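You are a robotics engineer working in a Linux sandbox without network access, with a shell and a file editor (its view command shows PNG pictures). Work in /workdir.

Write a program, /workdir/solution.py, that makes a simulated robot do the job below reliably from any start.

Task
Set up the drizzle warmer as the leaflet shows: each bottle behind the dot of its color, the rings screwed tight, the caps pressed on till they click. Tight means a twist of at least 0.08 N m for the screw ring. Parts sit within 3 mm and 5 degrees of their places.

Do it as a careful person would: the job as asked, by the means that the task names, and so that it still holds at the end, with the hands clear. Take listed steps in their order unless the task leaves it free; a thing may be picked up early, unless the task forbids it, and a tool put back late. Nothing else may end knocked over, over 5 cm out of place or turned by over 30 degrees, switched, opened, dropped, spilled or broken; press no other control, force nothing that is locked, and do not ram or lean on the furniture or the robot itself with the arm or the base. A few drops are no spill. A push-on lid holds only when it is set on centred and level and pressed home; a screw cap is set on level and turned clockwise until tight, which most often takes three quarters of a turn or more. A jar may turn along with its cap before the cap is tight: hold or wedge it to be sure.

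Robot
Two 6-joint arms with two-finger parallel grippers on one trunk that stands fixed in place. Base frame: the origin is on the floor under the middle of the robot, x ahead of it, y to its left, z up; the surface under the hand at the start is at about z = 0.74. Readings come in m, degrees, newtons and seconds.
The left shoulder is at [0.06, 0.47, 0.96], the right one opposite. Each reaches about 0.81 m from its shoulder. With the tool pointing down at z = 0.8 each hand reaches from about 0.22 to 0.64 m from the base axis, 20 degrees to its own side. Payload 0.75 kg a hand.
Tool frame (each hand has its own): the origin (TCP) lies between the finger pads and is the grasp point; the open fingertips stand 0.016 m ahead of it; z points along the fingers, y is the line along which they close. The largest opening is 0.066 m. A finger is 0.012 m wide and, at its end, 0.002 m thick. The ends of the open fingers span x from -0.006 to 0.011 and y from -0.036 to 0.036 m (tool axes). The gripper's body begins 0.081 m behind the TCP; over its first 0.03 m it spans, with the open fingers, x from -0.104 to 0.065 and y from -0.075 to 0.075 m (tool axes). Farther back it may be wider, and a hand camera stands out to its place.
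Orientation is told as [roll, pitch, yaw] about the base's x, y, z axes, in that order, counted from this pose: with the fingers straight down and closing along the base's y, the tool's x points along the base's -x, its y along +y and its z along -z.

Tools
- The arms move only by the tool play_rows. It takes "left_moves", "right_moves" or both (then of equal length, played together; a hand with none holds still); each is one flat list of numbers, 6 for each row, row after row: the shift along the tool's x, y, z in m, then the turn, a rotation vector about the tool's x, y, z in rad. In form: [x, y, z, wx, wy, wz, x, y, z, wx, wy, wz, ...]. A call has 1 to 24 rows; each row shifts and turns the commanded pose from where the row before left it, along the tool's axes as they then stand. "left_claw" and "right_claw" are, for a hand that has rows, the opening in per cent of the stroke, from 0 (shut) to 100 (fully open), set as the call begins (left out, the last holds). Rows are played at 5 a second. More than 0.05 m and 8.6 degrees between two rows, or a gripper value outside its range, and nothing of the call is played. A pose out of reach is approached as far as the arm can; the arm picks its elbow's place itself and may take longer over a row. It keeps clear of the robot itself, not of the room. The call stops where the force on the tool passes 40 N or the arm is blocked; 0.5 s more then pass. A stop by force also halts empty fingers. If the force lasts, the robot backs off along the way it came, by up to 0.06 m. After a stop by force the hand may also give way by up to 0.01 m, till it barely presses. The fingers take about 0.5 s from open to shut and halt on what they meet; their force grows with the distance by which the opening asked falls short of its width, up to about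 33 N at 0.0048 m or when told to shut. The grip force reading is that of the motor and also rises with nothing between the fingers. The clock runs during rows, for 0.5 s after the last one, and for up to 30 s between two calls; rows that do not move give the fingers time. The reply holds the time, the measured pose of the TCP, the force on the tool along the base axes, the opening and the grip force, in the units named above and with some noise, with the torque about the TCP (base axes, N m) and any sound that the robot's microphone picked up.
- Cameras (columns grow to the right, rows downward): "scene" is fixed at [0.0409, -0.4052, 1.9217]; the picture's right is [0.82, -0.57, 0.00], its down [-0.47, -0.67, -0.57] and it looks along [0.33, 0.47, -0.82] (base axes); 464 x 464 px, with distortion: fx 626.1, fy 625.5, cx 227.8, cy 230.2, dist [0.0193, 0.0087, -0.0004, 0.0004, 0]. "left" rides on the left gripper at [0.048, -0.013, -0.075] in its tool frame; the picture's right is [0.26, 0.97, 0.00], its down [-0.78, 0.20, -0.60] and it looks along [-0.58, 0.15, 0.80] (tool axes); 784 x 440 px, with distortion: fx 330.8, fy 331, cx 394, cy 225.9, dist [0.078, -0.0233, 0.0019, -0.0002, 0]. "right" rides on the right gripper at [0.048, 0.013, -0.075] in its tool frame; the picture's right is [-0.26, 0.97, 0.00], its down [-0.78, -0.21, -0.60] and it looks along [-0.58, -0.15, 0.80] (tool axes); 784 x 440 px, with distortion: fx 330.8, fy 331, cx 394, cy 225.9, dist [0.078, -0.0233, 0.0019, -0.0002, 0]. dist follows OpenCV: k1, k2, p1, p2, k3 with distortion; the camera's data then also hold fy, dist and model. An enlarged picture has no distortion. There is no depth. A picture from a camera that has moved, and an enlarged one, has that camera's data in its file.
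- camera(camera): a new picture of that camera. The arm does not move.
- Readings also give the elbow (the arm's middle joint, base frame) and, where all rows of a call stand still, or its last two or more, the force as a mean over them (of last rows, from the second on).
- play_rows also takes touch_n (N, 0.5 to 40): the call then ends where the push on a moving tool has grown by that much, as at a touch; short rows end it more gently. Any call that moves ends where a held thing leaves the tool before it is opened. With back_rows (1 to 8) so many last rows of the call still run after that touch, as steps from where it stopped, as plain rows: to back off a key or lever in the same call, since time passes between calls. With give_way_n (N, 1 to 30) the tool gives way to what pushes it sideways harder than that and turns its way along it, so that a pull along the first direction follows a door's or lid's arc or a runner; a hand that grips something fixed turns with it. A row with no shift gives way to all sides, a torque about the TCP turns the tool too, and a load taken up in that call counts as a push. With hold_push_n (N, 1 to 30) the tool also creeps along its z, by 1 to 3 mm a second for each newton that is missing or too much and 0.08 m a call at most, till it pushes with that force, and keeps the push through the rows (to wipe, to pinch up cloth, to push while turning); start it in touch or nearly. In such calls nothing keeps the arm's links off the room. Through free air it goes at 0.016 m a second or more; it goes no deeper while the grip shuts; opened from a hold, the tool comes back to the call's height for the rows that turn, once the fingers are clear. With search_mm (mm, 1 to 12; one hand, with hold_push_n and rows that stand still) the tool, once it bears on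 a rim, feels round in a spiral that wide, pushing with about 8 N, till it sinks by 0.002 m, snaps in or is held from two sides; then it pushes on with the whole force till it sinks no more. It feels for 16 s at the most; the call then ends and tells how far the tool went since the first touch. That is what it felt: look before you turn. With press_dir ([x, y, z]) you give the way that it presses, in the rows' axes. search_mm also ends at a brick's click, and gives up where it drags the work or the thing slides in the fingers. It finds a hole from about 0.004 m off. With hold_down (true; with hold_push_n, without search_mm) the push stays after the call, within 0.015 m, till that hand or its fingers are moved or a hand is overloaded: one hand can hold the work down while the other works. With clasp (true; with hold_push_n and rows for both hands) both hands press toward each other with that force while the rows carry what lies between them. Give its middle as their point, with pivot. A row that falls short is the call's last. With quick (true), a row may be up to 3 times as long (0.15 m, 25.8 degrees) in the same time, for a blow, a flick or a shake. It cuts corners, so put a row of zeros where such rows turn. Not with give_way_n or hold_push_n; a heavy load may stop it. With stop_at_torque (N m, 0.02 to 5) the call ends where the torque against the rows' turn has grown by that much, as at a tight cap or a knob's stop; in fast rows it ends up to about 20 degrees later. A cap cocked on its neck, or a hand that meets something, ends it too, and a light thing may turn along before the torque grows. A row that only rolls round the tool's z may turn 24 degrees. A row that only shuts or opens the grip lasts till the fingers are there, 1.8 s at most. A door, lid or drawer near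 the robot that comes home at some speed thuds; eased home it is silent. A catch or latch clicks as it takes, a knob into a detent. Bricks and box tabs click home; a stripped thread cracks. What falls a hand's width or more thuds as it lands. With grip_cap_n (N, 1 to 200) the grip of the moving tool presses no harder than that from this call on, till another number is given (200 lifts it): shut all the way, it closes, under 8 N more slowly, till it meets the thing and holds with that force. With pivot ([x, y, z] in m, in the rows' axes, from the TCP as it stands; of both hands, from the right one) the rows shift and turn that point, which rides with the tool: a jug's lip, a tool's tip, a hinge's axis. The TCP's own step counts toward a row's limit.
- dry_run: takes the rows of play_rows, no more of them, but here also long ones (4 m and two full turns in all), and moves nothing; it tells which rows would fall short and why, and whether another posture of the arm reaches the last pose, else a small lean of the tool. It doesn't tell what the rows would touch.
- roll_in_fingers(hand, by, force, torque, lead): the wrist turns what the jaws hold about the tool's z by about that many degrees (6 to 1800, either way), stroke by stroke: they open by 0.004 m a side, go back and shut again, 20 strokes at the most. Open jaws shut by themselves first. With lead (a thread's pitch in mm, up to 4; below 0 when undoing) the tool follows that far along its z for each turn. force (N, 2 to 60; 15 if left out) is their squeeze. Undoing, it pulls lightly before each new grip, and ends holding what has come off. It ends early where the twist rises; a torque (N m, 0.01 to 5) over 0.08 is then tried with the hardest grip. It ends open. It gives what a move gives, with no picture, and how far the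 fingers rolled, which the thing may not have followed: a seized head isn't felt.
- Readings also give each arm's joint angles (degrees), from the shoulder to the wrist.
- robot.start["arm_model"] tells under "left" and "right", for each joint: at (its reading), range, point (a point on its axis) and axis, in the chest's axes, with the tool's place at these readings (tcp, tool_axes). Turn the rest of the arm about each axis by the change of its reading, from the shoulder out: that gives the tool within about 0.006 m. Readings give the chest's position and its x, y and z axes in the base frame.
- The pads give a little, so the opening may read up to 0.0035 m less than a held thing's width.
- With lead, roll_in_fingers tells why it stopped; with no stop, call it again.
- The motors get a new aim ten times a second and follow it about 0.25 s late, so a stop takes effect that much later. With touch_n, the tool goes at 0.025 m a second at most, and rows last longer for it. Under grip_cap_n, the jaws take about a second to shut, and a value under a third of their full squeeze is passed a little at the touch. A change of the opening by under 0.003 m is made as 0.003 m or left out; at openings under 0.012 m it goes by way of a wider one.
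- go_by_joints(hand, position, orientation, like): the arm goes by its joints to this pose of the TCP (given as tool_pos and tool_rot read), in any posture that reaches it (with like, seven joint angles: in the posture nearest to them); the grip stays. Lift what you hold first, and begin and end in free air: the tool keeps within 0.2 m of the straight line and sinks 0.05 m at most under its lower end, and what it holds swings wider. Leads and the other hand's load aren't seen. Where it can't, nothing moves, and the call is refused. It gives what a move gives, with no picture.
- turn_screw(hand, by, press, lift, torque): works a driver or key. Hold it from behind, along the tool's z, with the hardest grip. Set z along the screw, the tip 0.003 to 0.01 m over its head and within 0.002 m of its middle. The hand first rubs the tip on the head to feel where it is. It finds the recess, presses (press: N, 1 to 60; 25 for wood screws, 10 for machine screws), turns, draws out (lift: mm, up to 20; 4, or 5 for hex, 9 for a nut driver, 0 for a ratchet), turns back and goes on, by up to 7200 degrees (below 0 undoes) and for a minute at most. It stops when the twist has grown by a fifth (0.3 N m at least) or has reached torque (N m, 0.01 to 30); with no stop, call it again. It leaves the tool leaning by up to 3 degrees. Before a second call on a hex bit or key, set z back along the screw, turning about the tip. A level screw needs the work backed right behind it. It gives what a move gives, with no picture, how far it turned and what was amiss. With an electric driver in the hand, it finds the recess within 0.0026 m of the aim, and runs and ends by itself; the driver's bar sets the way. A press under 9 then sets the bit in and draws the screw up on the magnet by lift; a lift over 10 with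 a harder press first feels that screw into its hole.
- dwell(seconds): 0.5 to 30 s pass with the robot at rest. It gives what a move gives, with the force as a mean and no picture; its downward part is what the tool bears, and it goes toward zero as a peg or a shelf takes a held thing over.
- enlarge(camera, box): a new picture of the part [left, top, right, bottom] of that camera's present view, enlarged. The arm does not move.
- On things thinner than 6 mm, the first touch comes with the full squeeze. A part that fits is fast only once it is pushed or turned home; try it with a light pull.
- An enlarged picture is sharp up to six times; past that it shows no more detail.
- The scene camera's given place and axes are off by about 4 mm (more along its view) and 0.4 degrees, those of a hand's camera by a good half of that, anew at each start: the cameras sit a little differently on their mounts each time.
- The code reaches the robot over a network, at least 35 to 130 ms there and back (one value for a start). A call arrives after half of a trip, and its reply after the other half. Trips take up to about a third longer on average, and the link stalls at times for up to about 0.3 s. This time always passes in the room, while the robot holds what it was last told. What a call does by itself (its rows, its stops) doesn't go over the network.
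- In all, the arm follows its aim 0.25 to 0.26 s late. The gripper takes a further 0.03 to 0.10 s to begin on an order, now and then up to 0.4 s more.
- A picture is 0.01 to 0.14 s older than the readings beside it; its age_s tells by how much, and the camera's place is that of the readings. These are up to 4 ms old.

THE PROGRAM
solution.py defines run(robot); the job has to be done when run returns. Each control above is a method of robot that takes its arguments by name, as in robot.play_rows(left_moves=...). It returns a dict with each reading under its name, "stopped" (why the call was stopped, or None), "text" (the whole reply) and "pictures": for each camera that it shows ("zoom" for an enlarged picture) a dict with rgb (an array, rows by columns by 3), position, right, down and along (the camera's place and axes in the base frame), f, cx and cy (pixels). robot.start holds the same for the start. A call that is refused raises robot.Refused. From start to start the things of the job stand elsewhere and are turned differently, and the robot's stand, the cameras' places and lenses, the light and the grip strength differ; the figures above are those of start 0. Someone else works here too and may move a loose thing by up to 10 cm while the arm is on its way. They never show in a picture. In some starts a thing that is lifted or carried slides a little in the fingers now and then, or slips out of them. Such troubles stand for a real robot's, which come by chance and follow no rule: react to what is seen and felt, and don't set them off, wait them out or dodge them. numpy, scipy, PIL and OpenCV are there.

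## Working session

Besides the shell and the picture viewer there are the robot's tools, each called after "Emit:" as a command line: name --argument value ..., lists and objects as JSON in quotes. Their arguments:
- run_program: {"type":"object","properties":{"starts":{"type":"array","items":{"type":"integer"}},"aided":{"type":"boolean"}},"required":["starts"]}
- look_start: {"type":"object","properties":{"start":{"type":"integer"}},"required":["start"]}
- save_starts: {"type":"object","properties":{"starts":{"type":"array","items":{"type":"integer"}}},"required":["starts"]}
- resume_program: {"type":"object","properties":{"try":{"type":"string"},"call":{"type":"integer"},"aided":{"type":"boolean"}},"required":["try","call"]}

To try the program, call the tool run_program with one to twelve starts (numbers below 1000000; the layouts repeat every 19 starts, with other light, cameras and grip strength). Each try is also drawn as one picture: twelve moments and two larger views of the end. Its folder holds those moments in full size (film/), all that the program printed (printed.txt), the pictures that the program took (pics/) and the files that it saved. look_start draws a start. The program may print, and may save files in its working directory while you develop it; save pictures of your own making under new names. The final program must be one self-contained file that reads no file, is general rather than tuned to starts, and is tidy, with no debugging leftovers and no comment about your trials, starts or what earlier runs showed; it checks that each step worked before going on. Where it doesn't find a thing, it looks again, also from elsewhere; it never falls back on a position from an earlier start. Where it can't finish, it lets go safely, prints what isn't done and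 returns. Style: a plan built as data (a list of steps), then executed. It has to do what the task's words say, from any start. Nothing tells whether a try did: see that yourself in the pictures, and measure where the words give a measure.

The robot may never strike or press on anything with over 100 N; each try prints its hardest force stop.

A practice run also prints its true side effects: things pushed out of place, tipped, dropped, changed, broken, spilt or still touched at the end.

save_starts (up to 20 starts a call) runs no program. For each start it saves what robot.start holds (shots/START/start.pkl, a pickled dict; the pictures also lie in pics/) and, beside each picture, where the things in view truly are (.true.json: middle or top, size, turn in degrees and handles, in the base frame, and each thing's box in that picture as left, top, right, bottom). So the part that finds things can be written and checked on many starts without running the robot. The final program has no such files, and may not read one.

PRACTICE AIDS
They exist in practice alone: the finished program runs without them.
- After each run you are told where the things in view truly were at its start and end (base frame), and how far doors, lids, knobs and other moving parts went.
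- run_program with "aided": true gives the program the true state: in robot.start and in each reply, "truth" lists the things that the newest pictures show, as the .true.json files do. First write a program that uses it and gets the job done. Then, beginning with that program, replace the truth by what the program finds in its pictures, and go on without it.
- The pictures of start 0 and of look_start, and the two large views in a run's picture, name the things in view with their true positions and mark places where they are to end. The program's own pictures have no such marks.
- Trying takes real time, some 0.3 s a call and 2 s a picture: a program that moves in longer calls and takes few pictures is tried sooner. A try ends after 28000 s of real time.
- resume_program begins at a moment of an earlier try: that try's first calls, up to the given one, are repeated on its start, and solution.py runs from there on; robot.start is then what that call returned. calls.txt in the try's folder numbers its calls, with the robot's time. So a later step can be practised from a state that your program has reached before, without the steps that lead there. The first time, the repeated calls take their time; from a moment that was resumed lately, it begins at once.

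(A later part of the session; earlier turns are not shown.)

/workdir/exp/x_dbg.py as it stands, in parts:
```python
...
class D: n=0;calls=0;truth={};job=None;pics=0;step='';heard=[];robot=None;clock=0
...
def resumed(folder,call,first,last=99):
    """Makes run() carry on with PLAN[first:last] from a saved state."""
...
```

```bash
cd /workdir && grep "^== 20" runs/068_start142/log.txt | head -2; grep "^== 13" runs/068_start136/log.txt | head -2; cat >> exp/x_dbg.py <<'EOF'
def resumed_any(*cases):
    """cases: (clock, folder, call, first, last); the one nearest in clock is taken."""
    global run
    def pick(robot):
        case=min(cases,key=lambda c:abs(c[0]-robot.start['clock']));resumed(*case[1:]);run(robot)
    run=pick
EOF
sed -n 1,200p runs/068_start135/log.txt | cut -c1-220 | head -120
```

```text
== 20 cap pressed onto bottle 4 call 1279 t 1631 cpu 90 mem 262
== 20 cap pressed onto bottle 4 call 1376 t 1745 cpu 95 mem 268
== 13 ring screwed tight on bottle 1 call 684 t 756 cpu 69 mem 238
== 13 ring screwed tight on bottle 1 call 977 t 1092 cpu 90 mem 350
== 0 look over the table call 0 t 0 cpu 1 mem 110
  stock war91 cov75 lin87 sta93 bot77 bot76 bot70 bot68 rin83 rin81 rin81 rin75 cap79 cap77 cap76 cap73 the77 noz70 noz69 noz61 noz44 wall 0.656
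    find cap [(0.74, 90)]
  inspect cap [512.8 -91.4 746.9] True [513.2 -91.2 747.2] lean 90
    find nozzle [(0.55, 0)]
    find nozzle []
  inspect nozzle [646.9 -68.6 756.5] True [648.3 -75.1 756.7] lean 0
== 1 parts behind the warmer to the front call 102 t 132 cpu 49 mem 294
== 2 liner into the well call 102 t 132 cpu 51 mem 267
  take liner left [ 469.1  209.4  762.6] lean 0 pitch 7 * cost 6.8 -> seat call 102
    f1 take liner sup 0.89 sh 0.62 d [-0.1  1.0  0.2] [ 0.0  0.0  0.2]
    took 50.9 off [-0.8  0.0 -1.5]
    f2 check_hold liner sup 0.79 sh 0.66 d [-0.7  0.3  0.1] [ 0.1 -0.9 -0.4]
    f3 check_hold liner sup 0.91 sh 0.65 d [-0.6  0.7 -0.7] [ 0.4 -0.3 -0.7]
    f4 check_hold liner sup 0.94 sh 0.66 d [-1.2  0.6 -1.2] [ 0.8  1.0 -1.0]
    f5 check_hold liner sup 0.96 sh 0.66 d [-2.1  0.3 -1.6] [ 1.1  2.5 -1.3]
    f6 check_hold liner sup 0.98 sh 0.66 d [-3.0 -0.0 -2.1] [ 1.5  4.0 -1.6]
    f7 check_hold liner sup 0.24 sh 0.66 d [-2.2  1.2 -2.5] [ 2.5  3.1 -0.9]
    f8 check_hold liner sup 0.71 sh 0.66 d [-2.2  1.6 -3.0] [ 3.1  3.4 -0.9]
    f9 sight warmer sup 0.95 sh 0.30 d [-0.3  0.1  0.0] [ 0.0  0.0 -0.1]
    drop miss [ 0.9 -2.2  5.0]
    tip_in [ 2.3 -1.4 -0.6] [-0.4 -0.7 -0.1] F [-10.1   5.2  11.7]
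    f10 check_hold liner sup 0.39 sh 0.66 d [ 0.1  0.3  0.2] [ 0.3 -0.7  0.1]
    f11 check_hold liner sup 0.66 sh 0.66 d [-0.1  0.6 -0.3] [ 0.5  0.0 -0.1]
    f12 check_hold liner sup 0.73 sh 0.66 d [-0.7  0.6 -0.7] [ 0.9  1.1 -0.4]
    f13 check_hold liner sup 0.89 sh 0.66 d [-0.8  0.8 -1.3] [ 1.1  1.5 -0.7]
    f14 check_hold liner sup 0.93 sh 0.66 d [-1.1  0.7 -1.8] [ 1.3  2.2 -0.9]
    f15 sight warmer sup 0.98 sh 0.33 d [ 0.4  0.8  0.1] [ 0.0  0.0  0.1]
    drop miss [ 0.3 -0.9  4.7]
    tip_in [-0.5  1.1 -9.7] [-1.0 -4.7 -0.2] F [-22.3  11.3   1.4]
    lower miss [ -0.5  -0.5 -20.5] F [-22.8  12.0   9.0]
    ! 155 left stopped in row 5 (left hand): the held thing left the tool; the commanded pose is now the 
liner into the well: the liner slipped out of the fingers
== 2 liner into the well call 158 t 196 cpu 52 mem 259
    find liner [(0.26, 0)]
    f16 sightings liner sup 0.23 sh 0.86 d [ 1.0  0.2  0.7] [-0.4 -1.6  0.0]
    f17 sightings liner sup 0.07 sh 0.89 d [ 0.9 -0.1  0.7] [-0.4 -1.6  0.0]
    f18 sightings liner sup 0.09 sh 0.85 d [ 0.9 -0.3  0.6] [-0.4 -1.5 -0.0]
    f19 sightings liner sup 0.16 sh 0.85 d [ 0.8 -0.2  1.6] [-0.5 -1.5 -0.0]
    f20 sightings liner sup 0.11 sh 0.95 d [ 0.9 -0.2  0.7] [-0.4 -1.6  0.0]
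    f21 sightings liner sup 0.03 sh 0.88 d [ 0.8 -0.2  1.6] [-0.5 -1.7  0.0]
    f22 sightings liner sup 0.20 sh 0.86 d [ 0.7  0.1  1.5] [-0.5 -1.4  0.0]
    f23 sightings liner sup 0.14 sh 1.00 d [ 1.0 -0.0  0.7] [-0.3 -1.7  0.0]
    f24 sightings liner sup 0.17 sh 1.00 d [-1.6  0.2 -1.4] [-0.2 -0.1  0.1]
  inspect liner [ 611.0  177.9  813.8] False [ 611.0  177.9  851.9] lean 5
    find liner [(0.4, 0), (0.22, 0), (0.17, 0)]
    f25 sightings liner sup 0.32 sh 0.92 d [ 1.0  0.2  1.1] [-0.3 -1.6  0.1]
    f26 sightings liner sup 0.36 sh 0.95 d [ 0.6 -0.5  1.2] [-0.3 -1.6 -0.0]
    f27 sightings liner sup 0.24 sh 1.00 d [ 0.7 -0.3  1.1] [-0.3 -1.6 -0.0]
    f28 sightings liner sup 0.29 sh 1.00 d [ 0.8  0.2  1.1] [-0.3 -1.5 -0.0]
    f29 sightings liner sup 0.12 sh 0.89 d [ 0.9 -0.3  1.1] [-0.3 -1.6  0.1]
    f30 sightings liner sup 0.39 sh 1.00 d [ 0.7 -0.1  1.1] [-0.3 -1.5 -0.0]
    f31 sightings liner sup 0.11 sh 0.94 d [ 0.7 -0.3  1.2] [-0.3 -1.6 -0.0]
    f32 sightings liner sup 0.40 sh 1.00 d [ 1.1  0.2  0.9] [-0.3 -1.6  0.1]
    f33 sightings liner sup 0.14 sh 0.96 d [-1.7  1.3 -2.3] [ 0.5  0.3 -0.2]
liner into the well: a liner is nowhere to be seen
== 2 liner into the well call 265 t 310 cpu 70 mem 498
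    find liner [(0.25, 0)]
    f34 sightings liner sup 0.19 sh 0.85 d [ 1.0  0.1  1.3] [-0.3 -1.7  0.0]
    f35 sightings liner sup 0.08 sh 0.86 d [ 0.9 -0.1  1.0] [-0.3 -1.7  0.0]
    f36 sightings liner sup 0.08 sh 0.85 d [ 1.0 -0.2  1.2] [-0.3 -1.7 -0.0]
    f37 sightings liner sup 0.10 sh 0.90 d [ 0.9 -0.3  1.1] [-0.3 -1.8  0.0]
    f38 sightings liner sup 0.22 sh 0.84 d [ 1.0 -0.4  1.3] [-0.3 -1.8  0.0]
    f39 sightings liner sup 0.29 sh 1.00 d [ 0.8 -0.6  0.9] [-0.3 -1.6  0.0]
    f40 sightings liner sup 0.10 sh 0.88 d [ 0.9 -0.4  1.2] [-0.3 -1.7  0.0]
    f41 sightings liner sup 0.14 sh 0.95 d [ 0.9 -0.1  1.0] [-0.3 -1.7  0.0]
    f42 sightings liner sup 0.16 sh 0.99 d [-0.8  0.3 -0.9] [-0.0 -0.8 -0.2]
  inspect liner [ 611.0  177.9  813.8] False [ 611.0  177.9  851.9] lean 5
    find liner [(0.38, 0), (0.22, 0), (0.2, 0)]
    f43 sightings liner sup 0.37 sh 0.92 d [ 0.4 -0.1  1.3] [-0.5 -1.4 -0.2]
    f44 sightings liner sup 0.28 sh 0.88 d [ 0.6  0.2  0.9] [-0.3 -1.2 -0.1]
    f45 sightings liner sup 0.49 sh 1.00 d [ 0.5 -0.3  1.1] [-0.3 -1.3 -0.0]
    f46 sightings liner sup 0.33 sh 1.00 d [ 0.4 -0.1  1.3] [-0.4 -1.3 -0.1]
    f47 sightings liner sup 0.39 sh 0.95 d [-0.0 -1.3  1.6] [-0.7 -1.3 -0.4]
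    f48 sightings liner sup 0.26 sh 1.00 d [ 0.5 -0.0  1.1] [-0.3 -1.3 -0.1]
    f49 sightings liner sup 0.25 sh 1.00 d [ 0.1  0.4  2.1] [-0.3 -1.6  0.0]
    f50 sightings liner sup 0.18 sh 0.92 d [ 0.5 -0.2  1.1] [-0.3 -1.2 -0.0]
    f51 sightings liner sup 0.14 sh 0.97 d [-1.3  0.7 -2.2] [ 0.2 -0.2 -0.2]
liner into the well: a liner is nowhere to be seen
== 2 liner into the well call 371 t 429 cpu 87 mem 519
    find liner [(0.26, 0)]
    f52 sightings liner sup 0.13 sh 0.85 d [ 0.3  0.2  2.5] [-0.1 -1.6  0.0]
    f53 sightings liner sup 0.16 sh 0.86 d [ 0.2 -0.1  2.2] [-0.1 -1.5  0.0]
    f54 sightings liner sup 0.25 sh 0.84 d [ 0.5  0.1  1.8] [-0.4 -1.6 -0.1]
    f55 sightings liner sup 0.18 sh 0.84 d [ 0.3 -0.1  2.7] [-0.2 -1.8  0.0]
    f56 sightings liner sup 0.08 sh 0.90 d [ 0.2  0.0  2.5] [-0.1 -1.6  0.0]
    f57 sightings liner sup 0.04 sh 0.88 d [ 0.5 -0.2  1.9] [-0.4 -1.7 -0.1]
    f58 sightings liner sup 0.13 sh 0.99 d [ 0.3 -0.4  1.6] [-0.4 -1.3 -0.1]
    f59 sightings liner sup 0.12 sh 0.93 d [ 0.2  0.2  2.5] [-0.1 -1.5  0.0]
    f60 sightings liner sup 0.17 sh 1.00 d [-1.6  0.5 -1.9] [-0.3 -0.9  0.1]
  inspect liner [ 611.0  177.9  813.8] False [ 611.0  177.9  851.9] lean 5
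    find liner [(0.36, 0), (0.24, 0), (0.2, 0)]
    f61 sightings liner sup 0.24 sh 0.90 d [ 0.5  0.2  0.6] [-0.2 -0.8  0.0]
    f62 sightings liner sup 0.35 sh 0.94 d [ 0.4 -0.1  0.6] [-0.1 -0.8  0.0]
    f63 sightings liner sup 0.21 sh 0.92 d [ 0.4  0.0  0.5] [-0.1 -0.7  0.0]
    f64 sightings liner sup 0.14 sh 0.90 d [ 0.5 -0.1  0.6] [-0.1 -0.8  0.0]
    f65 sightings liner sup 0.32 sh 0.97 d [ 0.4 -0.1  0.5] [-0.2 -0.7  0.0]
    f66 sightings liner sup 0.37 sh 1.00 d [ 0.3 -0.1  0.4] [-0.2 -0.5  0.0]
    f67 sightings liner sup 0.31 sh 1.00 d [ 0.0 -0.1  0.8] [-0.4 -0.6 -0.2]
    f68 sightings liner sup 0.32 sh 1.00 d [ 0.4  0.1  0.5] [-0.2 -0.7  0.0]
    f69 sightings liner sup 0.13 sh 0.97 d [-2.3  0.6 -1.9] [ 0.2  0.7 -0.1]
liner into the well: a liner is nowhere to be seen
== 2 liner into the well call 478 t 548 cpu 103 mem 511
    find liner [(0.25, 0)]
    f70 sightings liner sup 0.25 sh 0.86 d [ 0.9 -0.0  2.2] [-0.2 -2.1  0.0]
    f71 sightings liner sup 0.18 sh 0.84 d [ 0.9 -0.6  2.0] [-0.3 -2.1 -0.0]
    f72 sightings liner sup 0.03 sh 0.88 d [ 0.8 -0.2  2.2] [-0.2 -2.0  0.0]
    f73 sightings liner sup 0.32 sh 1.00 d [ 0.9 -0.0  1.2] [-0.2 -1.7  0.1]
    f74 sightings liner sup 0.19 sh 0.85 d [ 0.9  0.1  2.1] [-0.2 -1.9 -0.0]
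    f75 sightings liner sup 0.13 sh 0.96 d [ 1.0 -0.1  1.3] [-0.4 -1.9  0.1]
    f76 sightings liner sup 0.13 sh 0.92 d [ 1.0 -0.2  1.3] [-0.3 -2.0  0.1]
    f77 sightings liner sup 0.11 sh 0.86 d [ 1.2 -0.1  1.1] [-0.1 -2.1  0.1]
    f78 sightings liner sup 0.18 sh 1.00 d [-2.9  0.8 -1.7] [ 0.3  0.9 -0.2]
  inspect liner [ 611.0  177.9  813.8] False [ 611.0  177.9  851.9] lean 5
    find liner [(0.36, 0), (0.21, 0), (0.21, 0)]
    f79 sightings liner sup 0.14 sh 0.88 d [ 0.7  0.2  1.0] [-0.2 -1.3  0.0]
    f80 sightings liner sup 0.37 sh 0.92 d [ 0.5 -0.6  1.0] [-0.3 -1.3 -0.0]
    f81 sightings liner sup 0.26 sh 1.00 d [ 0.7 -0.0  1.0] [-0.2 -1.3  0.0]
    f82 sightings liner sup 0.29 sh 0.98 d [ 0.7  0.3  1.0] [-0.3 -1.3 -0.0]
    f83 sightings liner sup 0.15 sh 0.93 d [ 0.6 -0.0  1.0] [-0.3 -1.3 -0.0]
```

```bash
cd /workdir && cat > exp/x_r.py <<'EOF'
D.more=400;D.keep=True
resumed_any((1631,'068_start142',1279,20,21),(756,'068_start136',684,13,14))
EOF
./build.sh exp/x_dbg.py exp/x_r.py; cat build.sh; grep -n "liner" -A14 runs/068_start154/log.txt | grep -v sightings | sed -n 1,90p | cut -c1-200
```

```text
#!/bin/bash
# build.sh [extra files appended]
cd /workdir; cat src/[0-9]*.py "$@" > solution.py; python -m py_compile solution.py
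8:== 2 liner into the well call 101 t 140 cpu 51 mem 262
9:  take liner left [ 468.8  209.1  762.7] lean 0 pitch 7 * cost 6.8 -> seat call 101
10:    f1 take liner sup 0.82 sh 0.63 d [-0.2  0.8  0.0] [ 0.0  0.0 -0.1]
11-    took 50.9 off [ 0.4  0.0  0.0]
12:    f2 check_hold liner sup 0.93 sh 0.67 d [ 0.1  0.6 -0.4] [ 0.3 -1.3 -0.1]
13:    f3 check_hold liner sup 0.96 sh 0.67 d [-0.6  0.5 -0.9] [ 0.6 -0.1 -0.4]
14:    f4 check_hold liner sup 0.98 sh 0.67 d [-1.6  0.2 -1.3] [ 0.9  1.4 -0.7]
15:    f5 check_hold liner sup 0.99 sh 0.67 d [-2.6  0.0 -1.6] [ 1.4  3.0 -0.9]
16:    f6 check_hold liner sup 0.98 sh 0.67 d [-3.7 -0.0 -2.1] [ 1.8  4.7 -1.2]
17:    f7 check_hold liner sup 0.54 sh 0.67 d [-2.0  1.7 -2.7] [ 2.7  2.6 -0.6]
18:    f8 check_hold liner sup 0.40 sh 0.67 d [-2.2  1.9 -3.1] [ 3.1  3.1 -0.7]
19-    f9 sight warmer sup 0.95 sh 0.36 d [-0.1  0.7  0.0] [ 0.0  0.0  0.0]
20-    drop miss [ 0.8 -1.2  4.0]
21-    tip_in [ -3.2   0.9 -14.4] [ 0.3  0.9  0.4] F [-29.5  14.3   2.0]
22-    lower miss [  2.9  -0.8 -12.3] F [-31.8  16.3  12.2]
23:    f10 check_hold liner sup 0.41 sh 0.67 d [-0.7  0.1 -0.1] [-0.1  0.3 -0.3]
24:    f11 check_hold liner sup 0.62 sh 0.67 d [-1.1  0.2 -0.6] [ 0.2  1.1 -0.6]
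25:    f12 check_hold liner sup 0.89 sh 0.67 d [-1.2  0.6 -1.2] [ 0.4  1.5 -0.8]
26:    f13 check_hold liner sup 0.92 sh 0.67 d [-1.5  0.5 -1.7] [ 0.6  2.1 -1.1]
27:    f14 check_hold liner sup 0.87 sh 0.67 d [-2.2  0.3 -1.3] [ 1.3  2.2 -0.9]
28:    f15 check_hold liner sup 0.87 sh 0.67 d [-3.2  0.3 -1.6] [ 1.6  3.6 -1.2]
29-    f16 sight warmer sup 0.97 sh 0.44 d [ 0.3  0.5  0.1] [ 0.0  0.0  0.1]
30-    tip_in [-2.6  2.1 -9.7] [ 0.0 -1.8 -0.4] F [-26.4  13.2   6.0]
31-    lower miss [  2.0  -1.6 -19.6] F [-23.6  12.3  13.3]
32:    f17 check_hold liner sup 0.37 sh 0.67 d [-0.3 -1.6  1.3] [-1.9  0.0 -0.1]
33:    f18 check_hold liner sup 0.40 sh 0.67 d [ 0.2 -0.6  0.9] [-0.8 -0.3 -0.0]
34:    f19 check_hold liner sup 0.40 sh 0.67 d [-0.5 -0.8  0.4] [-0.9  0.5 -0.3]
35:    f20 check_hold liner sup 0.40 sh 0.67 d [-1.0 -0.9  0.1] [-0.9  1.1 -0.4]
36:    f21 check_hold liner sup 0.68 sh 0.66 d [-1.1 -6.3 -0.2] [-9.5  1.8 -0.9]
37:    f22 check_hold liner sup 0.92 sh 0.67 d [-0.8 -7.6 -0.8] [-9.6  1.2 -1.2]
38:    f23 check_hold liner sup 0.97 sh 0.67 d [-0.8 -8.1 -1.2] [-9.6  1.2 -1.4]
39:    f24 check_hold liner sup 0.98 sh 0.67 d [-1.9 -8.3 -1.3] [-9.2  2.5 -1.8]
40-    f25 sight warmer sup 0.98 sh 0.43 d [-0.1  0.6  0.1] [ 0.0  0.0 -0.1]
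41-    tip_in [-1.5 -0.3  7.8] [-2.3 -7.4 -0.2] F [-11.3   5.0  10.9]
42:    f26 check_hold liner sup 0.74 sh 0.67 d [ 0.3 -0.1 -2.9] [ 0.2 -0.0  0.4]
43-    f27 sight warmer sup 0.90 sh 0.30 d [-4.4  2.8 -0.1] [ 0.0  0.0  0.2]
44-    settle left [ 2.2 -0.4  2.0]
45-    tip_in [ 2.0 -1.8  3.7] [-2.0 -7.0 -0.1] F [-23.5  12.9   8.6]
46-    ! 193 left stopped in row 4 (left hand): the held thing left the tool; the commanded pose is now the 
47:liner into the well: the liner slipped out of the fingers
48:== 2 liner into the well call 196 t 254 cpu 54 mem 279
49:    find liner [(0.32, 0)]
59:  inspect liner [ 603.6  182.2  813.8] True [ 612.0  176.6  798.0] lean 40
60:  take liner left [ 612.0  176.6  798.0] lean 40 pitch 0 * cost 15.6 -> [ 451.3  220.0  740.0] call 209
61:    f37 take liner sup 0.94 sh 0.44 d [-2.0  1.7  0.4] [ 1.1  2.2  0.3]
62-    drop miss [ 3.0  0.7  3.2]
63:    f38 check_hold liner sup 0.80 sh 0.16 d [-0.2 -0.4  0.4] [-0.5  0.1 -0.3]
64-    took 2.3 off [-1.8  0.1 -0.7]
65:    f39 check_hold liner sup 0.95 sh 0.16 d [ 0.1 -0.3  0.8] [-0.4 -0.1  0.1]
66:  take liner left [ 451.3  220.0  762.8] lean 0 pitch 7 * cost 6.4 -> seat call 242
67:    f40 take liner sup 0.84 sh 0.62 d [ 0.1  0.9  0.0] [ 0.0  0.0 -0.1]
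68-    took 50.9 off [ 0.0  0.0 -0.5]
69:    f41 check_hold liner sup 0.92 sh 0.67 d [-0.1  0.3 -0.2] [-0.2 -1.1 -0.3]
70:    f42 check_hold liner sup 0.94 sh 0.67 d [-0.7  0.2 -0.7] [ 0.1  0.0 -0.5]
71:    f43 check_hold liner sup 0.97 sh 0.67 d [-1.4 -0.1 -1.2] [ 0.5  1.3 -0.8]
72:    f44 check_hold liner sup 0.98 sh 0.67 d [-2.5 -0.3 -1.6] [ 0.9  3.0 -1.1]
73:    f45 check_hold liner sup 0.98 sh 0.67 d [-3.7 -0.2 -1.9] [ 1.4  4.9 -1.4]
74:    f46 check_hold liner sup 0.46 sh 0.67 d [-1.8  1.4 -2.6] [ 2.3  2.6 -0.7]
75:    f47 check_hold liner sup 0.68 sh 0.67 d [-1.8  1.7 -2.8] [ 2.8  2.5 -0.6]
76-    f48 sight warmer sup 0.95 sh 0.35 d [-3.5  1.6 -0.2] [ 0.0  0.0  0.1]
77-    tip_in [ -1.9  -1.4 -15.0] [-0.2  0.2 -0.1] F [-25.3  11.1  -1.3]
78-    lower miss [ 1.8  1.7  0.6] F [-0.6 -0.2  4.7]
79:    f49 check_hold liner sup 0.93 sh 0.67 d [ 0.7  1.6 -1.4] [ 1.8 -1.2  0.4]
80:    f50 check_hold liner sup 0.97 sh 0.67 d [ 0.1  1.5 -1.9] [ 2.1 -0.2  0.1]
81:    f51 check_hold liner sup 0.97 sh 0.67 d [-1.1  1.5 -2.2] [ 2.5  1.7 -0.2]
82:    f52 check_hold liner sup 0.97 sh 0.67 d [-2.3  1.5 -2.5] [ 2.9  3.4 -0.5]
83:    f53 check_hold liner sup 0.65 sh 0.67 d [-1.7  1.9 -3.4] [ 3.0  3.0 -0.7]
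84:    f54 leave_in_well liner sup 0.99 sh 0.63 d [-0.1 -0.3  0.7] [ 0.4 -0.1  0.3]
85:== 3 cover onto the liner call 283 t 349 cpu 61 mem 310
86-  take cover left [ 356.1  218.4  746.4] lean 0 pitch 15 * cost 3.9 -> seat call 283
87-    f55 take cover sup 0.90 sh 0.80 d [-0.8 -0.5 -0.2] [ 0.0  0.0 -0.0]
88-    took 17.5 off [-0.6  0.0 -0.6]
89-    f56 check_hold cover sup 0.72 sh 0.48 d [ 0.3 -0.0 -0.3] [-0.1 -0.3  0.2]
90-    f57 sight warmer sup 0.53 sh 0.09 d [ 0.4 -0.1  0.0] [ 0.0  0.0 -0.1]
91-    tip_in [ 0.2 -0.9 -7.7] [-0.0  0.0  0.2] F [ 25.8 -14.1  -3.6]
92-    lower miss [-0.2  0.9 -4.1] F [ 21.9 -11.8   1.3]
93-    f58 check_hold cover sup 0.75 sh 0.48 d [-0.4  0.2  0.3] [ 0.3  0.4  0.1]
94-    f59 leave_in_well cover sup 0.89 sh 0.77 d [-0.0 -0.9  0.2] [ 0.0 -0.1  0.2]
95-== 4 parts behind the bottles to the front call 322 t 389 cpu 61 mem 305
96-== 5 bottle behind dot 1 call 322 t 389 cpu 63 mem 321
97-  take bottle left [ 506.9  406.1  795.0] lean 0 pitch 15  cost 1.0 -> seat call 322
98-    f60 take bottle sup 0.69 sh 0.73 d [-0.5  0.1 -0.1] [ 0.0  0.0  0.7]
99-    took 22.0 off [-0.1  0.0 -0.4]
```

Emit:
resume_program --try "068_start136" --call 684

```text
start 136: the program ran to its end; ended at 921 s after 114 calls; force stops 0; side effects: none; picture: runs/069_start136/film.png
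truly, at the start (base frame, m): drizzle warmer middle [0.504, 0.161, 0.765], turned -87.0 degrees; warmer liner middle [0.34, 0.18, 0.763], turned -90.0 degrees; warmer cover middle [0.258, 0.206, 0.746], turned -89.0 degrees; pink candy bottle middle [0.363, 0.337, 0.795], turned -97.0 degrees; piping nozzle middle [0.623, -0.107, 0.756], turned -135.0 degrees; white candy bottle middle [0.369, 0.402, 0.795], turned -102.0 degrees; piping nozzle middle [0.556, -0.162, 0.756], turned 92.0 degrees; chocolate bottle middle [0.265, 0.396, 0.795], turned -123.0 degrees; piping nozzle middle [0.263, -0.194, 0.756], turned 126.0 degrees; blue candy bottle middle [0.288, 0.514, 0.795], turned -74.0 degrees; piping nozzle middle [0.308, 0.019, 0.756], turned -26.0 degrees; candy thermometer middle [0.498, 0.51, 0.749], turned 142.0 degrees; screw ring middle [0.266, -0.106, 0.747], turned -88.0 degrees; tip cap middle [0.36, -0.108, 0.749], turned -81.0 degrees; screw ring middle [0.315, -0.045, 0.747], turned -79.0 degrees; tip cap middle [0.461, -0.049, 0.749], turned -82.0 degrees
truly, at the end (base frame, m): drizzle warmer middle [0.504, 0.161, 0.765], turned -87.0 degrees; warmer liner middle [0.518, 0.161, 0.779], turned -87.0 degrees; warmer cover middle [0.518, 0.161, 0.8], turned 92.0 degrees; pink candy bottle middle [0.514, 0.245, 0.815], turned -87.0 degrees; piping nozzle middle [0.52, 0.077, 0.878], turned -81.0 degrees; white candy bottle middle [0.517, 0.189, 0.815], turned -87.0 degrees; piping nozzle middle [0.518, 0.133, 0.878], turned 148.0 degrees; chocolate bottle middle [0.519, 0.133, 0.815], turned -180.0 degrees; piping nozzle middle [0.516, 0.189, 0.878], turned 137.0 degrees; blue candy bottle middle [0.52, 0.077, 0.815], turned -88.0 degrees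; piping nozzle middle [0.515, 0.245, 0.878], turned 5.0 degrees; candy thermometer middle [0.498, 0.51, 0.749], turned 142.0 degrees; screw ring middle [0.266, -0.106, 0.747], turned -88.0 degrees; tip cap middle [0.36, -0.108, 0.749], turned -81.0 degrees; screw ring middle [0.514, 0.245, 0.86], turned -68.0 degrees; tip cap middle [0.461, -0.049, 0.749], turned -82.0 degrees
```

```bash
cd /workdir; cat runs/069_start136/log.txt | cut -c1-260; sed -n '/^== 13/,+14p' runs/068_start136/log.txt | head -20 | cut -c1-200
```

```text
== 13 ring screwed tight on bottle 1 call 684 t 0 cpu 1 mem 109
  take ring left [315.4 -43.3 746.9] lean 0 pitch 7  cost 0.5 -> seat call 684
    f67 take ring sup 0.76 sh 1.00 d [-0.3  0.5  0.2] [ 0.0  0.0  0.0]
    took 31.4 off [ 0.7  0.0 -0.1]
    f68 check_hold ring sup 0.77 sh 0.83 d [ 0.4 -0.0 -0.7] [-0.2 -0.3 -0.0]
    f69 sight_top nozzle sup 0.76 sh 0.93 d [ 0.8 -0.4  0.1] [ 0.0  0.0  0.0]
    settle left [-0.2  0.7 -0.5]
    set_on [  0.4  -0.3 -26.9] F [ 2.2 -0.6  5.4]
    lower miss [-1.6  1.0 -5.4] F [-2.2  1.2 10.0]
    f70 sight_top spout sup 0.68 sh 0.68 d [ 0.2 -0.4  0.1] [ 0.0  0.0  0.0]
 2:0.02  14s:0.07  14s:0.03  14s:0.00 [-1.1  0.3 -1.9] 14s:0.06  3s:0.00  60:0.02 [-0.6  0.3 -2.1] 14s:0.04  14s:0.03  14s:0.00  14s:0.12  3s:0.06  60:0.02  14s:0.02  14s:0.06  14s:0.03  14s:0.04  3s:0.07  60:0.01  14s:0.04  14s:0.08  14s:0.11  14s:0.02 STOP 4
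    f71 look_over bottle sup 0.67 sh 0.42 d [ 0.5  0.4 -0.4] [ 0.1 -0.0 -2.0]
    f72 look_over bottle sup 0.81 sh 0.37 d [-0.0 -0.4 -0.3] [ 0.0  0.0  2.3]
    f73 look_over bottle sup 0.76 sh 0.36 d [ 0.2 -0.0 -0.3] [ 0.0 -0.0  0.2]
    f74 look_over bottle sup 0.72 sh 0.42 d [-0.1 -0.3 -0.4] [ 0.0 -0.0  0.0]
    f75 look_over nozzle sup 0.66 sh 0.55 d [ 0.5  0.1 -0.4] [ 0.2  0.6 -0.0]
    f76 look_over ring sup 0.69 sh 0.80 d [ 0.2 -0.0 -0.1] [-0.2  0.3  0.0]
    yaw -1.9 of -86.8
calls 798 clock 920.5 real 263
== 13 ring screwed tight on bottle 1 call 684 t 756 cpu 69 mem 238
  take ring left [315.4 -43.3 746.9] lean 0 pitch 7  cost 0.5 -> seat call 684
    f67 take ring sup 0.77 sh 1.00 d [-0.5  0.4  0.0] [ 0.0  0.0  0.0]
    took 31.2 off [ 0.4  0.0 -0.8]
    f68 check_hold ring sup 0.76 sh 0.83 d [ 0.6 -0.2  0.1] [-0.3 -0.6 -0.0]
    f69 sight_top nozzle sup 0.75 sh 0.93 d [ 0.7 -0.1  0.1] [ 0.0  0.0  0.0]
    set_on [  0.3   0.4 -27.7] F [ 0.3 -0.7  3.5]
    lower miss [-1.1  0.3 -5.9] F [  1.1   0.4  11.2]
    f70 check_hold ring sup 0.63 sh 0.85 d [-0.8  0.3 -0.2] [-0.1 -1.0  0.0]
    f71 sight_top nozzle sup 0.15 sh 0.92 d [ 0.5  0.4 -0.0] [ 0.0  0.0  0.0]
ring screwed tight on bottle 1: the top of bottle 1 is not where it was
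    f72 check_hold ring sup 0.37 sh 0.80 d [ 0.1  0.1  0.3] [-0.6 -0.5  0.0]
    f73 check_hold ring sup 0.42 sh 0.70 d [ 1.4 -2.6 -1.0] [15.3  9.4 -0.2]
    ! 732 left stopped (left hand): the force on the tool passed its limit at 40 N (the readings are from
== 14 ring screwed tight on bottle 2 call 741 t 817 cpu 71 mem 250
== 13 ring screwed tight on bottle 1 call 977 t 1092 cpu 90 mem 350
  take ring left [ 266.0 -104.8  746.9] lean 0 pitch -15  cost 3.0 -> seat call 977
    f90 take ring sup 0.73 sh 1.00 d [-0.9  0.2  0.2] [ 0.0  0.0  0.0]
    took 31.6 off [ 1.0  0.0 -1.7]
    REFUSED go_by_joints it found no way there; nothing moved
```

Emit:
resume_program --try "068_start142" --call 1279

```text
start 142: the program ran to its end; ended at 1754 s after 113 calls; force stops 0; side effects: none; picture: runs/070_start142/film.png
truly, at the start (base frame, m): drizzle warmer middle [0.484, 0.18, 0.765], turned -90.0 degrees; warmer liner middle [0.367, 0.212, 0.763], turned -86.0 degrees; warmer cover middle [0.268, 0.123, 0.746], turned -82.0 degrees; pink candy bottle middle [0.377, 0.392, 0.795], turned -57.0 degrees; piping nozzle middle [0.41, -0.013, 0.756], turned -67.0 degrees; white candy bottle middle [0.272, 0.381, 0.795], turned -73.0 degrees; piping nozzle middle [0.563, -0.152, 0.756], turned -102.0 degrees; chocolate bottle middle [0.464, 0.508, 0.795], turned -90.0 degrees; piping nozzle middle [0.235, -0.112, 0.756], turned -177.0 degrees; blue candy bottle middle [0.334, 0.499, 0.795], turned -56.0 degrees; piping nozzle middle [0.234, -0.186, 0.756], turned 100.0 degrees; candy thermometer middle [0.579, 0.326, 0.749], turned 132.0 degrees; screw ring middle [0.287, -0.039, 0.747], turned -18.0 degrees; tip cap middle [0.334, -0.034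, 0.749], turned -117.0 degrees; screw ring middle [0.346, -0.083, 0.747], turned -95.0 degrees; tip cap middle [0.378, -0.206, 0.749], turned -86.0 degrees
truly, at the end (base frame, m): drizzle warmer middle [0.483, 0.181, 0.765], turned -90.0 degrees; warmer liner middle [0.497, 0.18, 0.779], turned -90.0 degrees; warmer cover middle [0.497, 0.179, 0.8], turned -90.0 degrees; pink candy bottle middle [0.497, 0.263, 0.815], turned -90.0 degrees; piping nozzle middle [0.498, 0.264, 0.878], turned -61.0 degrees; white candy bottle middle [0.497, 0.207, 0.815], turned -90.0 degrees; piping nozzle middle [0.498, 0.095, 0.878], turned -53.0 degrees; chocolate bottle middle [0.497, 0.151, 0.815], turned -90.0 degrees; piping nozzle middle [0.497, 0.152, 0.878], turned 119.0 degrees; blue candy bottle middle [0.498, 0.095, 0.815], turned -88.0 degrees; piping nozzle middle [0.497, 0.207, 0.878], turned 0.0 degrees; candy thermometer middle [0.579, 0.326, 0.749], turned 132.0 degrees; screw ring middle [0.497, 0.207, 0.86], turned -43.0 degrees; tip cap middle [0.498, 0.264, 0.896], turned -79.0 degrees; screw ring middle [0.497, 0.151, 0.86], turned -101.0 degrees; tip cap middle [0.497, 0.152, 0.896], turned -18.0 degrees
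```

```bash
cd /workdir; cat runs/070_start142/log.txt | cut -c1-200
```

```text
== 20 cap pressed onto bottle 4 call 1279 t 0 cpu 2 mem 105
  take cap right [ 504.1 -105.2  747.1] lean 90 pitch 52  cost 11.1 -> [ 340.0   30.0  740.0] call 1279
    f120 take cap sup 0.85 sh 1.00 d [ 0.8 -0.2 -0.2] [ 0.0  0.0  0.5]
    took 13.0 off [-1.4  0.0 -0.4]
    f121 check_hold cap sup 0.90 sh 0.73 d [-0.1  0.7 -0.5] [ 0.6  0.2 -0.0]
  take cap left [ 340.0   30.0  749.5] lean 0 pitch 7  cost 0.5 -> seat call 1310
    f122 take cap sup 0.77 sh 1.00 d [-0.9  0.5  0.1] [ 0.0  0.0  0.0]
    took 12.6 off [-0.7  0.0 -0.5]
    f123 check_hold cap sup 0.80 sh 0.66 d [ 0.5 -0.1 -0.2] [-0.8 -1.5  0.0]
    f124 sight_top spout sup 0.64 sh 0.76 d [ 1.7  0.3  0.1] [ 0.0  0.0  0.0]
    settle left [ 0.7 -0.1  0.0]
    set_on [-0.6  0.1 -5.1] F [ 1.5 -1.5  4.7]
      step [ 0.6 -0.2 -0.8] [ 0.0 -0.1  0.1] over [-0.6  4.6 -2.7] [-8.2  7.0  3.1]
      step [ 0.5 -0.2 -0.6] [ 0.0 -0.1  0.1] over [-0.9  4.7  0.1] [-9.8  7.9  5.3]
      step [-0.5  0.7 -0.4] [ 0.2  0.1  0.1] over [-0.3  4.1  2.9] [-12.8  10.5   6.1]
      step [-2.1  1.9 -0.4] [ 0.6  0.5  0.0] over [ 1.6  2.5  6.0] [ 7.5 -7.6 14.4]
      step [-1.5  1.5 -0.1] [ 0.7  0.6 -0.2] over [ 2.2  1.7  8.7] [-2.8  2.2 10.9]
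      step [-1.2  1.3 -0.0] [ 0.7  0.7 -0.2] over [  2.8   1.1  11.6] [ 3.9 -3.0 16.1]
      step [-0.7  0.7 -0.0] [ 0.6  0.5 -0.3] over [  3.1   0.8  14.6] [ 5.6 -4.3 17.9]
      step [-0.7  0.6  0.1] [ 0.5  0.5  0.1] over [  3.5   0.6  17.5] [ 0.7 -0.9 17.8]
      step [-0.7  0.1  1.4] [ 0.2  0.3  0.1] over [  3.9   0.6  19.2] [-11.3   9.2  16.0]
      step [-0.9  0.3  1.6] [ 0.3  0.4  0.1] over [  4.5   0.4  22.0] [ 0.6 -0.7 20.3]
      step [-1.0  0.4  3.7] [ 0.1  0.4  0.1] over [  5.2   0.1  22.9] [ 0.5 -0.3 21.3]
      step [-0.6  0.8  9.1] [ 0.1  0.4  0.2] over [ 5.3 -0.5 20.5] [ 9.5 -8.4 23.2]
      step [-0.2  0.4  9.1] [-0.1  0.1  0.1] over [ 5.4 -0.7 23.4] [-11.1   9.3  18.4]
    pressed False [-0.2  0.4  9.1] over [ 5.4 -0.7 23.4] [-11.1   9.3  18.4]
    f125 look_over bottle sup 0.56 sh 0.43 d [-0.4 -0.1 -0.1] [-0.1  0.0  2.8]
    f126 look_over bottle sup 0.69 sh 0.38 d [ 0.2 -0.4 -0.6] [ 0.0  0.0  0.2]
    f127 look_over bottle sup 0.76 sh 0.43 d [ 0.3  0.3 -0.3] [-0.0  0.0 -0.1]
    f128 look_over bottle sup 0.73 sh 0.37 d [ 0.6  0.0 -0.3] [ 0.0 -0.0 -1.6]
    f129 look_over nozzle sup 0.80 sh 0.17 d [ 0.5 -0.9  0.4] [-0.8 -1.6  0.0]
    f130 look_over ring sup 0.56 sh 0.87 d [-0.3  0.3  0.3] [ 1.1  0.6  0.0]
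    f131 look_over cap sup 0.59 sh 1.00 d [ 0.0 -0.6  0.8] [ 0.1  0.3 -0.0]
    yaw 2.7 of -90.0
      step [-1.1  1.0 -0.4] [ 0.3  0.4  0.0] over [ 0.9  3.9  0.1] [ 2.4 -1.9  7.2]
      step [-2.1  1.8  0.6] [ 0.5  0.7  0.0] over [ 2.5  2.5  2.1] [ 9.1 -7.6 12.4]
      step [-1.4  1.0  0.8] [ 0.5  0.7 -0.0] over [ 3.2  2.2  4.9] [ 3.8 -3.1 12.1]
      step [-0.4  0.4  0.8] [ 0.3  0.4  0.0] over [ 3.1  2.2  7.9] [-5.3  5.1 10.6]
      step [-1.2  0.8  0.7] [ 0.5  0.6 -0.0] over [  4.0   1.6  11.0] [ 6.0 -4.5 15.7]
      step [-0.3  0.7  1.0] [ 0.5  0.4 -0.0] over [  3.9   1.2  13.7] [-2.5  3.1 14.9]
      step [-0.5  0.5  1.0] [ 0.5  0.4  0.0] over [  4.3   1.0  16.7] [-0.6  0.7 18.2]
      step [-0.5 -0.0  1.2] [ 0.3  0.4  0.0] over [  4.5   1.2  19.5] [-6.0  5.6 16.8]
      step [-1.2  1.2  1.1] [ 0.6  0.7  0.1] over [  5.4   0.1  22.6] [ 7.5 -5.0 23.2]
    ! 1390 left  heard: snap
      step [-0.8  0.9  1.8] [ 0.5  0.6  0.1] over [ 5.7 -0.3 24.9] [ 1.6 -2.2 23.7]
    pressed True [-0.8  0.9  1.8] over [ 5.7 -0.3 24.9] [ 1.6 -2.2 23.7]
calls 1392 clock 1753.8 real 148
```

```bash
cd /workdir && for d in runs/0[4-9]*_start*; do s=${d##*start}; f=$d/log.txt; [ -f $f ] || continue; awk -v d="$d L$((s%19))" '/^== 2 /{p=1} /^== 3 /{p=0} p&&/take liner (left|right)|tip_in|lower miss|^liner|drop miss/{if(!h){print d;h=1}; print substr($0,1,130)}' $f; done > tmp/liner_all.txt; grep -c . tmp/liner_all.txt; awk '/^runs/{p=($2=="L2"||$2=="L15")} p' tmp/liner_all.txt; echo; awk '/^runs/{n=$0} /take liner/{print n,$0}' tmp/liner_all.txt | awk '{print $2,$0}' | sort -V | cut -c1-150 | awk '{k=$1; if(k!=l)print; l=k}'
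```

```text
335
runs/048_start15 L15
  take liner left [ 479.0  123.1  762.5] lean 0 pitch 30  cost 6.5 -> seat call 138
    drop miss [ 0.1 -2.8  4.1]
    tip_in [ 6.3  4.2  1.5] [-0.3 -1.5 -0.6] F [-22.8  10.2  13.3]
    tip_in [ -1.3   4.5 -16.5] [ 0.6  0.4  0.1] F [-26.6   9.8   1.6]
    lower miss [-1.6 -4.1 -0.3] F [  6.8   4.1  10.7]
runs/048_start2 L2
  take liner left [ 468.4  208.9  762.5] lean 0 pitch 7 * cost 8.3 -> seat call 72
    drop miss [ 1.0 -2.5  4.1]
liner into the well: the liner slipped out of the fingers
liner into the well: a liner is nowhere to be seen
liner into the well: a liner is nowhere to be seen
liner into the well: a liner is nowhere to be seen
liner into the well: a liner is nowhere to be seen
liner into the well: a liner is nowhere to be seen
runs/051_start2 L2
liner into the well: no way is open to bring a liner to its place
liner into the well: no way is open to bring a liner to its place
liner into the well: no way is open to bring a liner to its place
liner into the well: no way is open to bring a liner to its place
liner into the well: no way is open to bring a liner to its place
liner into the well: no way is open to bring a liner to its place
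runs/052_start2 L2
  take liner left [ 621.8  168.9  793.1] lean 12 pitch -7 * cost 16.8 -> [ 451.3  208.8  740.0] call 117
  take liner left [ 451.3  208.8  762.8] lean 0 pitch 7 * cost 6.6 -> seat call 144
liner into the well: the warmer is not where it was
  take liner left [ 452.1  210.1  762.7] lean 0 pitch 15  cost 1.8 -> seat call 187
    tip_in [ -1.1  -0.3 -14.5] [ 0.3 -0.0 -0.2] F [-22.6   8.8  -0.6]
    lower miss [ 0.2  0.1  0.3] F [-14.3   5.0   1.6]
    tip_in [ -2.3   0.5 -16.3] [ 0.6  0.3 -0.3] F [-24.4   9.0  -0.3]
    lower miss [ 0.9  0.6  0.6] F [-2.7  1.6  6.9]
runs/055_start21 L2
  take liner left [ 468.8  209.2  762.6] lean 0 pitch 7 * cost 6.8 -> seat call 94
liner into the well: the left arm has met something: stopped (left hand): the force on the tool passed its limit at 40 N (the read
  take liner left [ 468.8  209.6  762.7] lean 0 pitch 7 * cost 6.8 -> seat call 131
    drop miss [ 0.1 -2.2  3.9]
    tip_in [ -3.3   0.9 -13.4] [ 0.3  0.6  0.1] F [-28.7  13.1   0.5]
    lower miss [ 2.8  0.1 -3.7] F [-4.7  3.2 11.7]
liner into the well: the left arm has met something: stopped (left hand): the force on the tool passed its limit at 40 N (the read
    drop miss [-0.7  0.7 -4.8]
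  take liner left [ 470.3  209.4  763.0] lean 0 pitch 7 * cost 6.8 -> seat call 179
    tip_in [ 2.6 -0.1 -0.7] [-0.2 -0.8 -0.0] F [-21.9  10.2   8.2]
    tip_in [ 4.9 -1.6 10.4] [-0.9 -2.7  0.3] F [-12.4   6.0   9.2]
liner into the well: the liner cannot be made out between the fingers
    drop miss [-0.2  0.1 -4.4]
  take liner left [ 474.9  208.8  763.2] lean 0 pitch 7 * cost 6.8 -> seat call 237
    tip_in [ -2.7   0.7 -14.5] [ 0.3  0.5 -0.0] F [-27.6  14.2  -0.4]
    lower miss [ 2.6 -0.0 -2.1] F [-29.8  14.8   9.6]
runs/055_start34 L15
  take liner left [ 478.1  122.7  762.6] lean 0 pitch 30  cost 5.6 -> seat call 129
    drop miss [-0.2 -3.1  3.8]
    tip_in [ -2.1   0.8 -15.1] [ 0.3 -0.1 -0.6] F [-21.9   5.7   1.1]
    lower miss [-0.6 -0.2 -0.8] F [-31.4  11.4  11.4]
runs/059_start21 L2
  take liner left [ 469.0  209.5  762.6] lean 0 pitch 7 * cost 6.8 -> seat call 524
    drop miss [ 1.6 -1.3  4.1]
    tip_in [ 3.2 -1.7 -2.0] [-0.4 -0.9 -0.0] F [-18.2   9.3   9.0]
    drop miss [ 2.0 -1.5  5.0]
    tip_in [-10.5   4.3  19.0] [-1.5 -3.3 -0.4] F [-25.3  12.3  10.1]
    tip_in [-4.3  3.2 17.3] [-1.3 -2.9  0.1] F [-28.7  14.0  13.4]
    tip_in [  1.2   0.2  15.6] [-1.2 -2.8  0.0] F [-30.0  14.0  12.3]
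    tip_in [ 1.4 -0.4  9.2] [-0.9 -2.1  0.1] F [-30.0  14.6   8.5]
liner into the well: the liner does not go into the well
  take liner left [ 469.2  210.1  762.8] lean 0 pitch 0 * cost 6.0 -> seat call 662
    tip_in [ -0.7   0.2 -11.9] [ 0.2  0.1 -0.1] F [-26.5  15.0  -0.8]
    lower miss [ 0.6  0.8  0.3] F [ 0.8 -0.4  5.8]
runs/059_start34 L15
  take liner left [ 479.1  122.2  762.6] lean 0 pitch 30  cost 5.7 -> seat call 85
    drop miss [ 0.3 -3.1  3.2]
    tip_in [ -0.5  -0.4 -14.6] [ 0.2  0.0 -0.4] F [-8.5  3.2  2.7]
    lower miss [ 0.1  0.9 -1.1] F [-18.8   6.7   8.7]
runs/065_start116 L2
  take liner left [ 469.0  209.2  762.6] lean 0 pitch 7 * cost 6.8 -> seat call 101
    tip_in [ -1.3   0.1 -14.0] [-0.0  0.2  0.1] F [-22.2  11.7  -0.2]
    lower miss [ 0.1  0.8  1.9] F [ 20.5 -11.0   6.6]
liner into the well: the liner does not sit as it should
liner into the well: no way is open to bring a liner to its place
liner into the well: no way is open to bring a liner to its place
liner into the well: no way is open to bring a liner to its place
liner into the well: no way is open to bring a liner to its place
liner into the well: no way is open to bring a liner to its place
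runs/065_start129 L15
  take liner left [ 479.9  124.1  761.3] lean 0 pitch 30  cost 5.7 -> seat call 151
    drop miss [ 0.3 -3.1  3.6]
    tip_in [ -2.5   0.5 -12.4] [ 0.2 -0.0 -0.5] F [-22.2   6.5   0.4]
    lower miss [ 0.7  0.5 -1.1] F [-29.8  11.4  10.9]
runs/068_start135 L2
  take liner left [ 469.1  209.4  762.6] lean 0 pitch 7 * cost 6.8 -> seat call 102
    drop miss [ 0.9 -2.2  5.0]
    tip_in [ 2.3 -1.4 -0.6] [-0.4 -0.7 -0.1] F [-10.1   5.2  11.7]
    drop miss [ 0.3 -0.9  4.7]
    tip_in [-0.5  1.1 -9.7] [-1.0 -4.7 -0.2] F [-22.3  11.3   1.4]
    lower miss [ -0.5  -0.5 -20.5] F [-22.8  12.0   9.0]
liner into the well: the liner slipped out of the fingers
liner into the well: a liner is nowhere to be seen
liner into the well: a liner is nowhere to be seen
liner into the well: a liner is nowhere to be seen
liner into the well: a liner is nowhere to be seen
liner into the well: a liner is nowhere to be seen
runs/068_start148 L15
  take liner left [ 479.1  122.9  762.6] lean 0 pitch 30  cost 5.6 -> seat call 102
    tip_in [ -1.9   1.8 -14.8] [ 0.5  0.1 -0.3] F [-20.7   6.3   1.5]
    lower miss [ 0.6 -0.8 -0.2] F [-28.3   9.3   2.8]
runs/068_start154 L2
  take liner left [ 468.8  209.1  762.7] lean 0 pitch 7 * cost 6.8 -> seat call 101
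    drop miss [ 0.8 -1.2  4.0]
    tip_in [ -3.2   0.9 -14.4] [ 0.3  0.9  0.4] F [-29.5  14.3   2.0]
    lower miss [  2.9  -0.8 -12.3] F [-31.8  16.3  12.2]
    tip_in [-2.6  2.1 -9.7] [ 0.0 -1.8 -0.4] F [-26.4  13.2   6.0]
    lower miss [  2.0  -1.6 -19.6] F [-23.6  12.3  13.3]
    tip_in [-1.5 -0.3  7.8] [-2.3 -7.4 -0.2] F [-11.3   5.0  10.9]
    tip_in [ 2.0 -1.8  3.7] [-2.0 -7.0 -0.1] F [-23.5  12.9   8.6]
liner into the well: the liner slipped out of the fingers
  take liner left [ 612.0  176.6  798.0] lean 40 pitch 0 * cost 15.6 -> [ 451.3  220.0  740.0] call 209
    drop miss [ 3.0  0.7  3.2]
  take liner left [ 451.3  220.0  762.8] lean 0 pitch 7 * cost 6.4 -> seat call 242
    tip_in [ -1.9  -1.4 -15.0] [-0.2  0.2 -0.1] F [-25.3  11.1  -1.3]
    lower miss [ 1.8  1.7  0.6] F [-0.6 -0.2  4.7]

L0 runs/048_start0 L0   take liner left [ 407.5  298.9  762.4] lean 0 pitch 0  cost 1.7 -> seat call 72
L1 runs/055_start20 L1   take liner left [ 371.2  157.5  762.1] lean 0 pitch 0  cost 0.5 -> seat call 115
L2 runs/048_start2 L2   take liner left [ 468.4  208.9  762.5] lean 0 pitch 7 * cost 8.3 -> seat call 72
L3 runs/055_start22 L3   take liner left [ 338.5  182.4  762.6] lean 0 pitch 0  cost 0.3 -> seat call 63
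L4 runs/055_start23 L4   take liner left [ 363.0  183.7  762.5] lean 0 pitch 0  cost 0.2 -> seat call 71
L5 runs/048_start5 L5   take liner left [ 368.4  147.5  762.5] lean 0 pitch 0  cost 1.5 -> seat call 71
L6 runs/055_start25 L6   take liner left [ 410.8  227.1  762.6] lean 0 pitch 7  cost 1.5 -> seat call 60
L7 runs/048_start7 L7   take liner left [ 417.3  243.5  762.6] lean 0 pitch 0  cost 1.1 -> seat call 87
L8 runs/048_start8 L8   take liner left [ 372.8  328.3  762.6] lean 0 pitch 0  cost 1.7 -> seat call 62
L9 runs/055_start28 L9   take liner left [ 367.4  213.7  762.5] lean 0 pitch 0  cost 0.2 -> seat call 384
L10 runs/055_start29 L10   take liner left [ 381.8  156.7  762.7] lean 0 pitch 0  cost 0.3 -> seat call 51
L11 runs/048_start11 L11   take liner left [ 431.4  180.5  762.5] lean 0 pitch 0  cost 1.7 -> seat call 96
L12 runs/048_start12 L12   take liner left [ 381.0  229.1  762.5] lean 0 pitch 0  cost 1.6 -> seat call 78
L13 runs/048_start13 L13   take liner left [ 469.0  178.7  762.6] lean 0 pitch 15 * cost 4.5 -> seat call 91
L14 runs/048_start14 L14   take liner left [ 364.1   78.8  762.2] lean 0 pitch 0 * cost 2.3 -> seat call 76
L15 runs/048_start15 L15   take liner left [ 479.0  123.1  762.5] lean 0 pitch 30  cost 6.5 -> seat call 138
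L16 runs/055_start35 L16   take liner left [ 369.2  258.1  762.8] lean 0 pitch 0  cost 0.4 -> seat call 261
L17 runs/048_start17 L17   take liner left [ 358.9  182.7  762.6] lean 0 pitch 0  cost 1.0 -> seat call 79
L18 runs/048_start18 L18   take liner left [ 406.5  234.7  762.8] lean 0 pitch 0  cost 1.2 -> seat call 60
```

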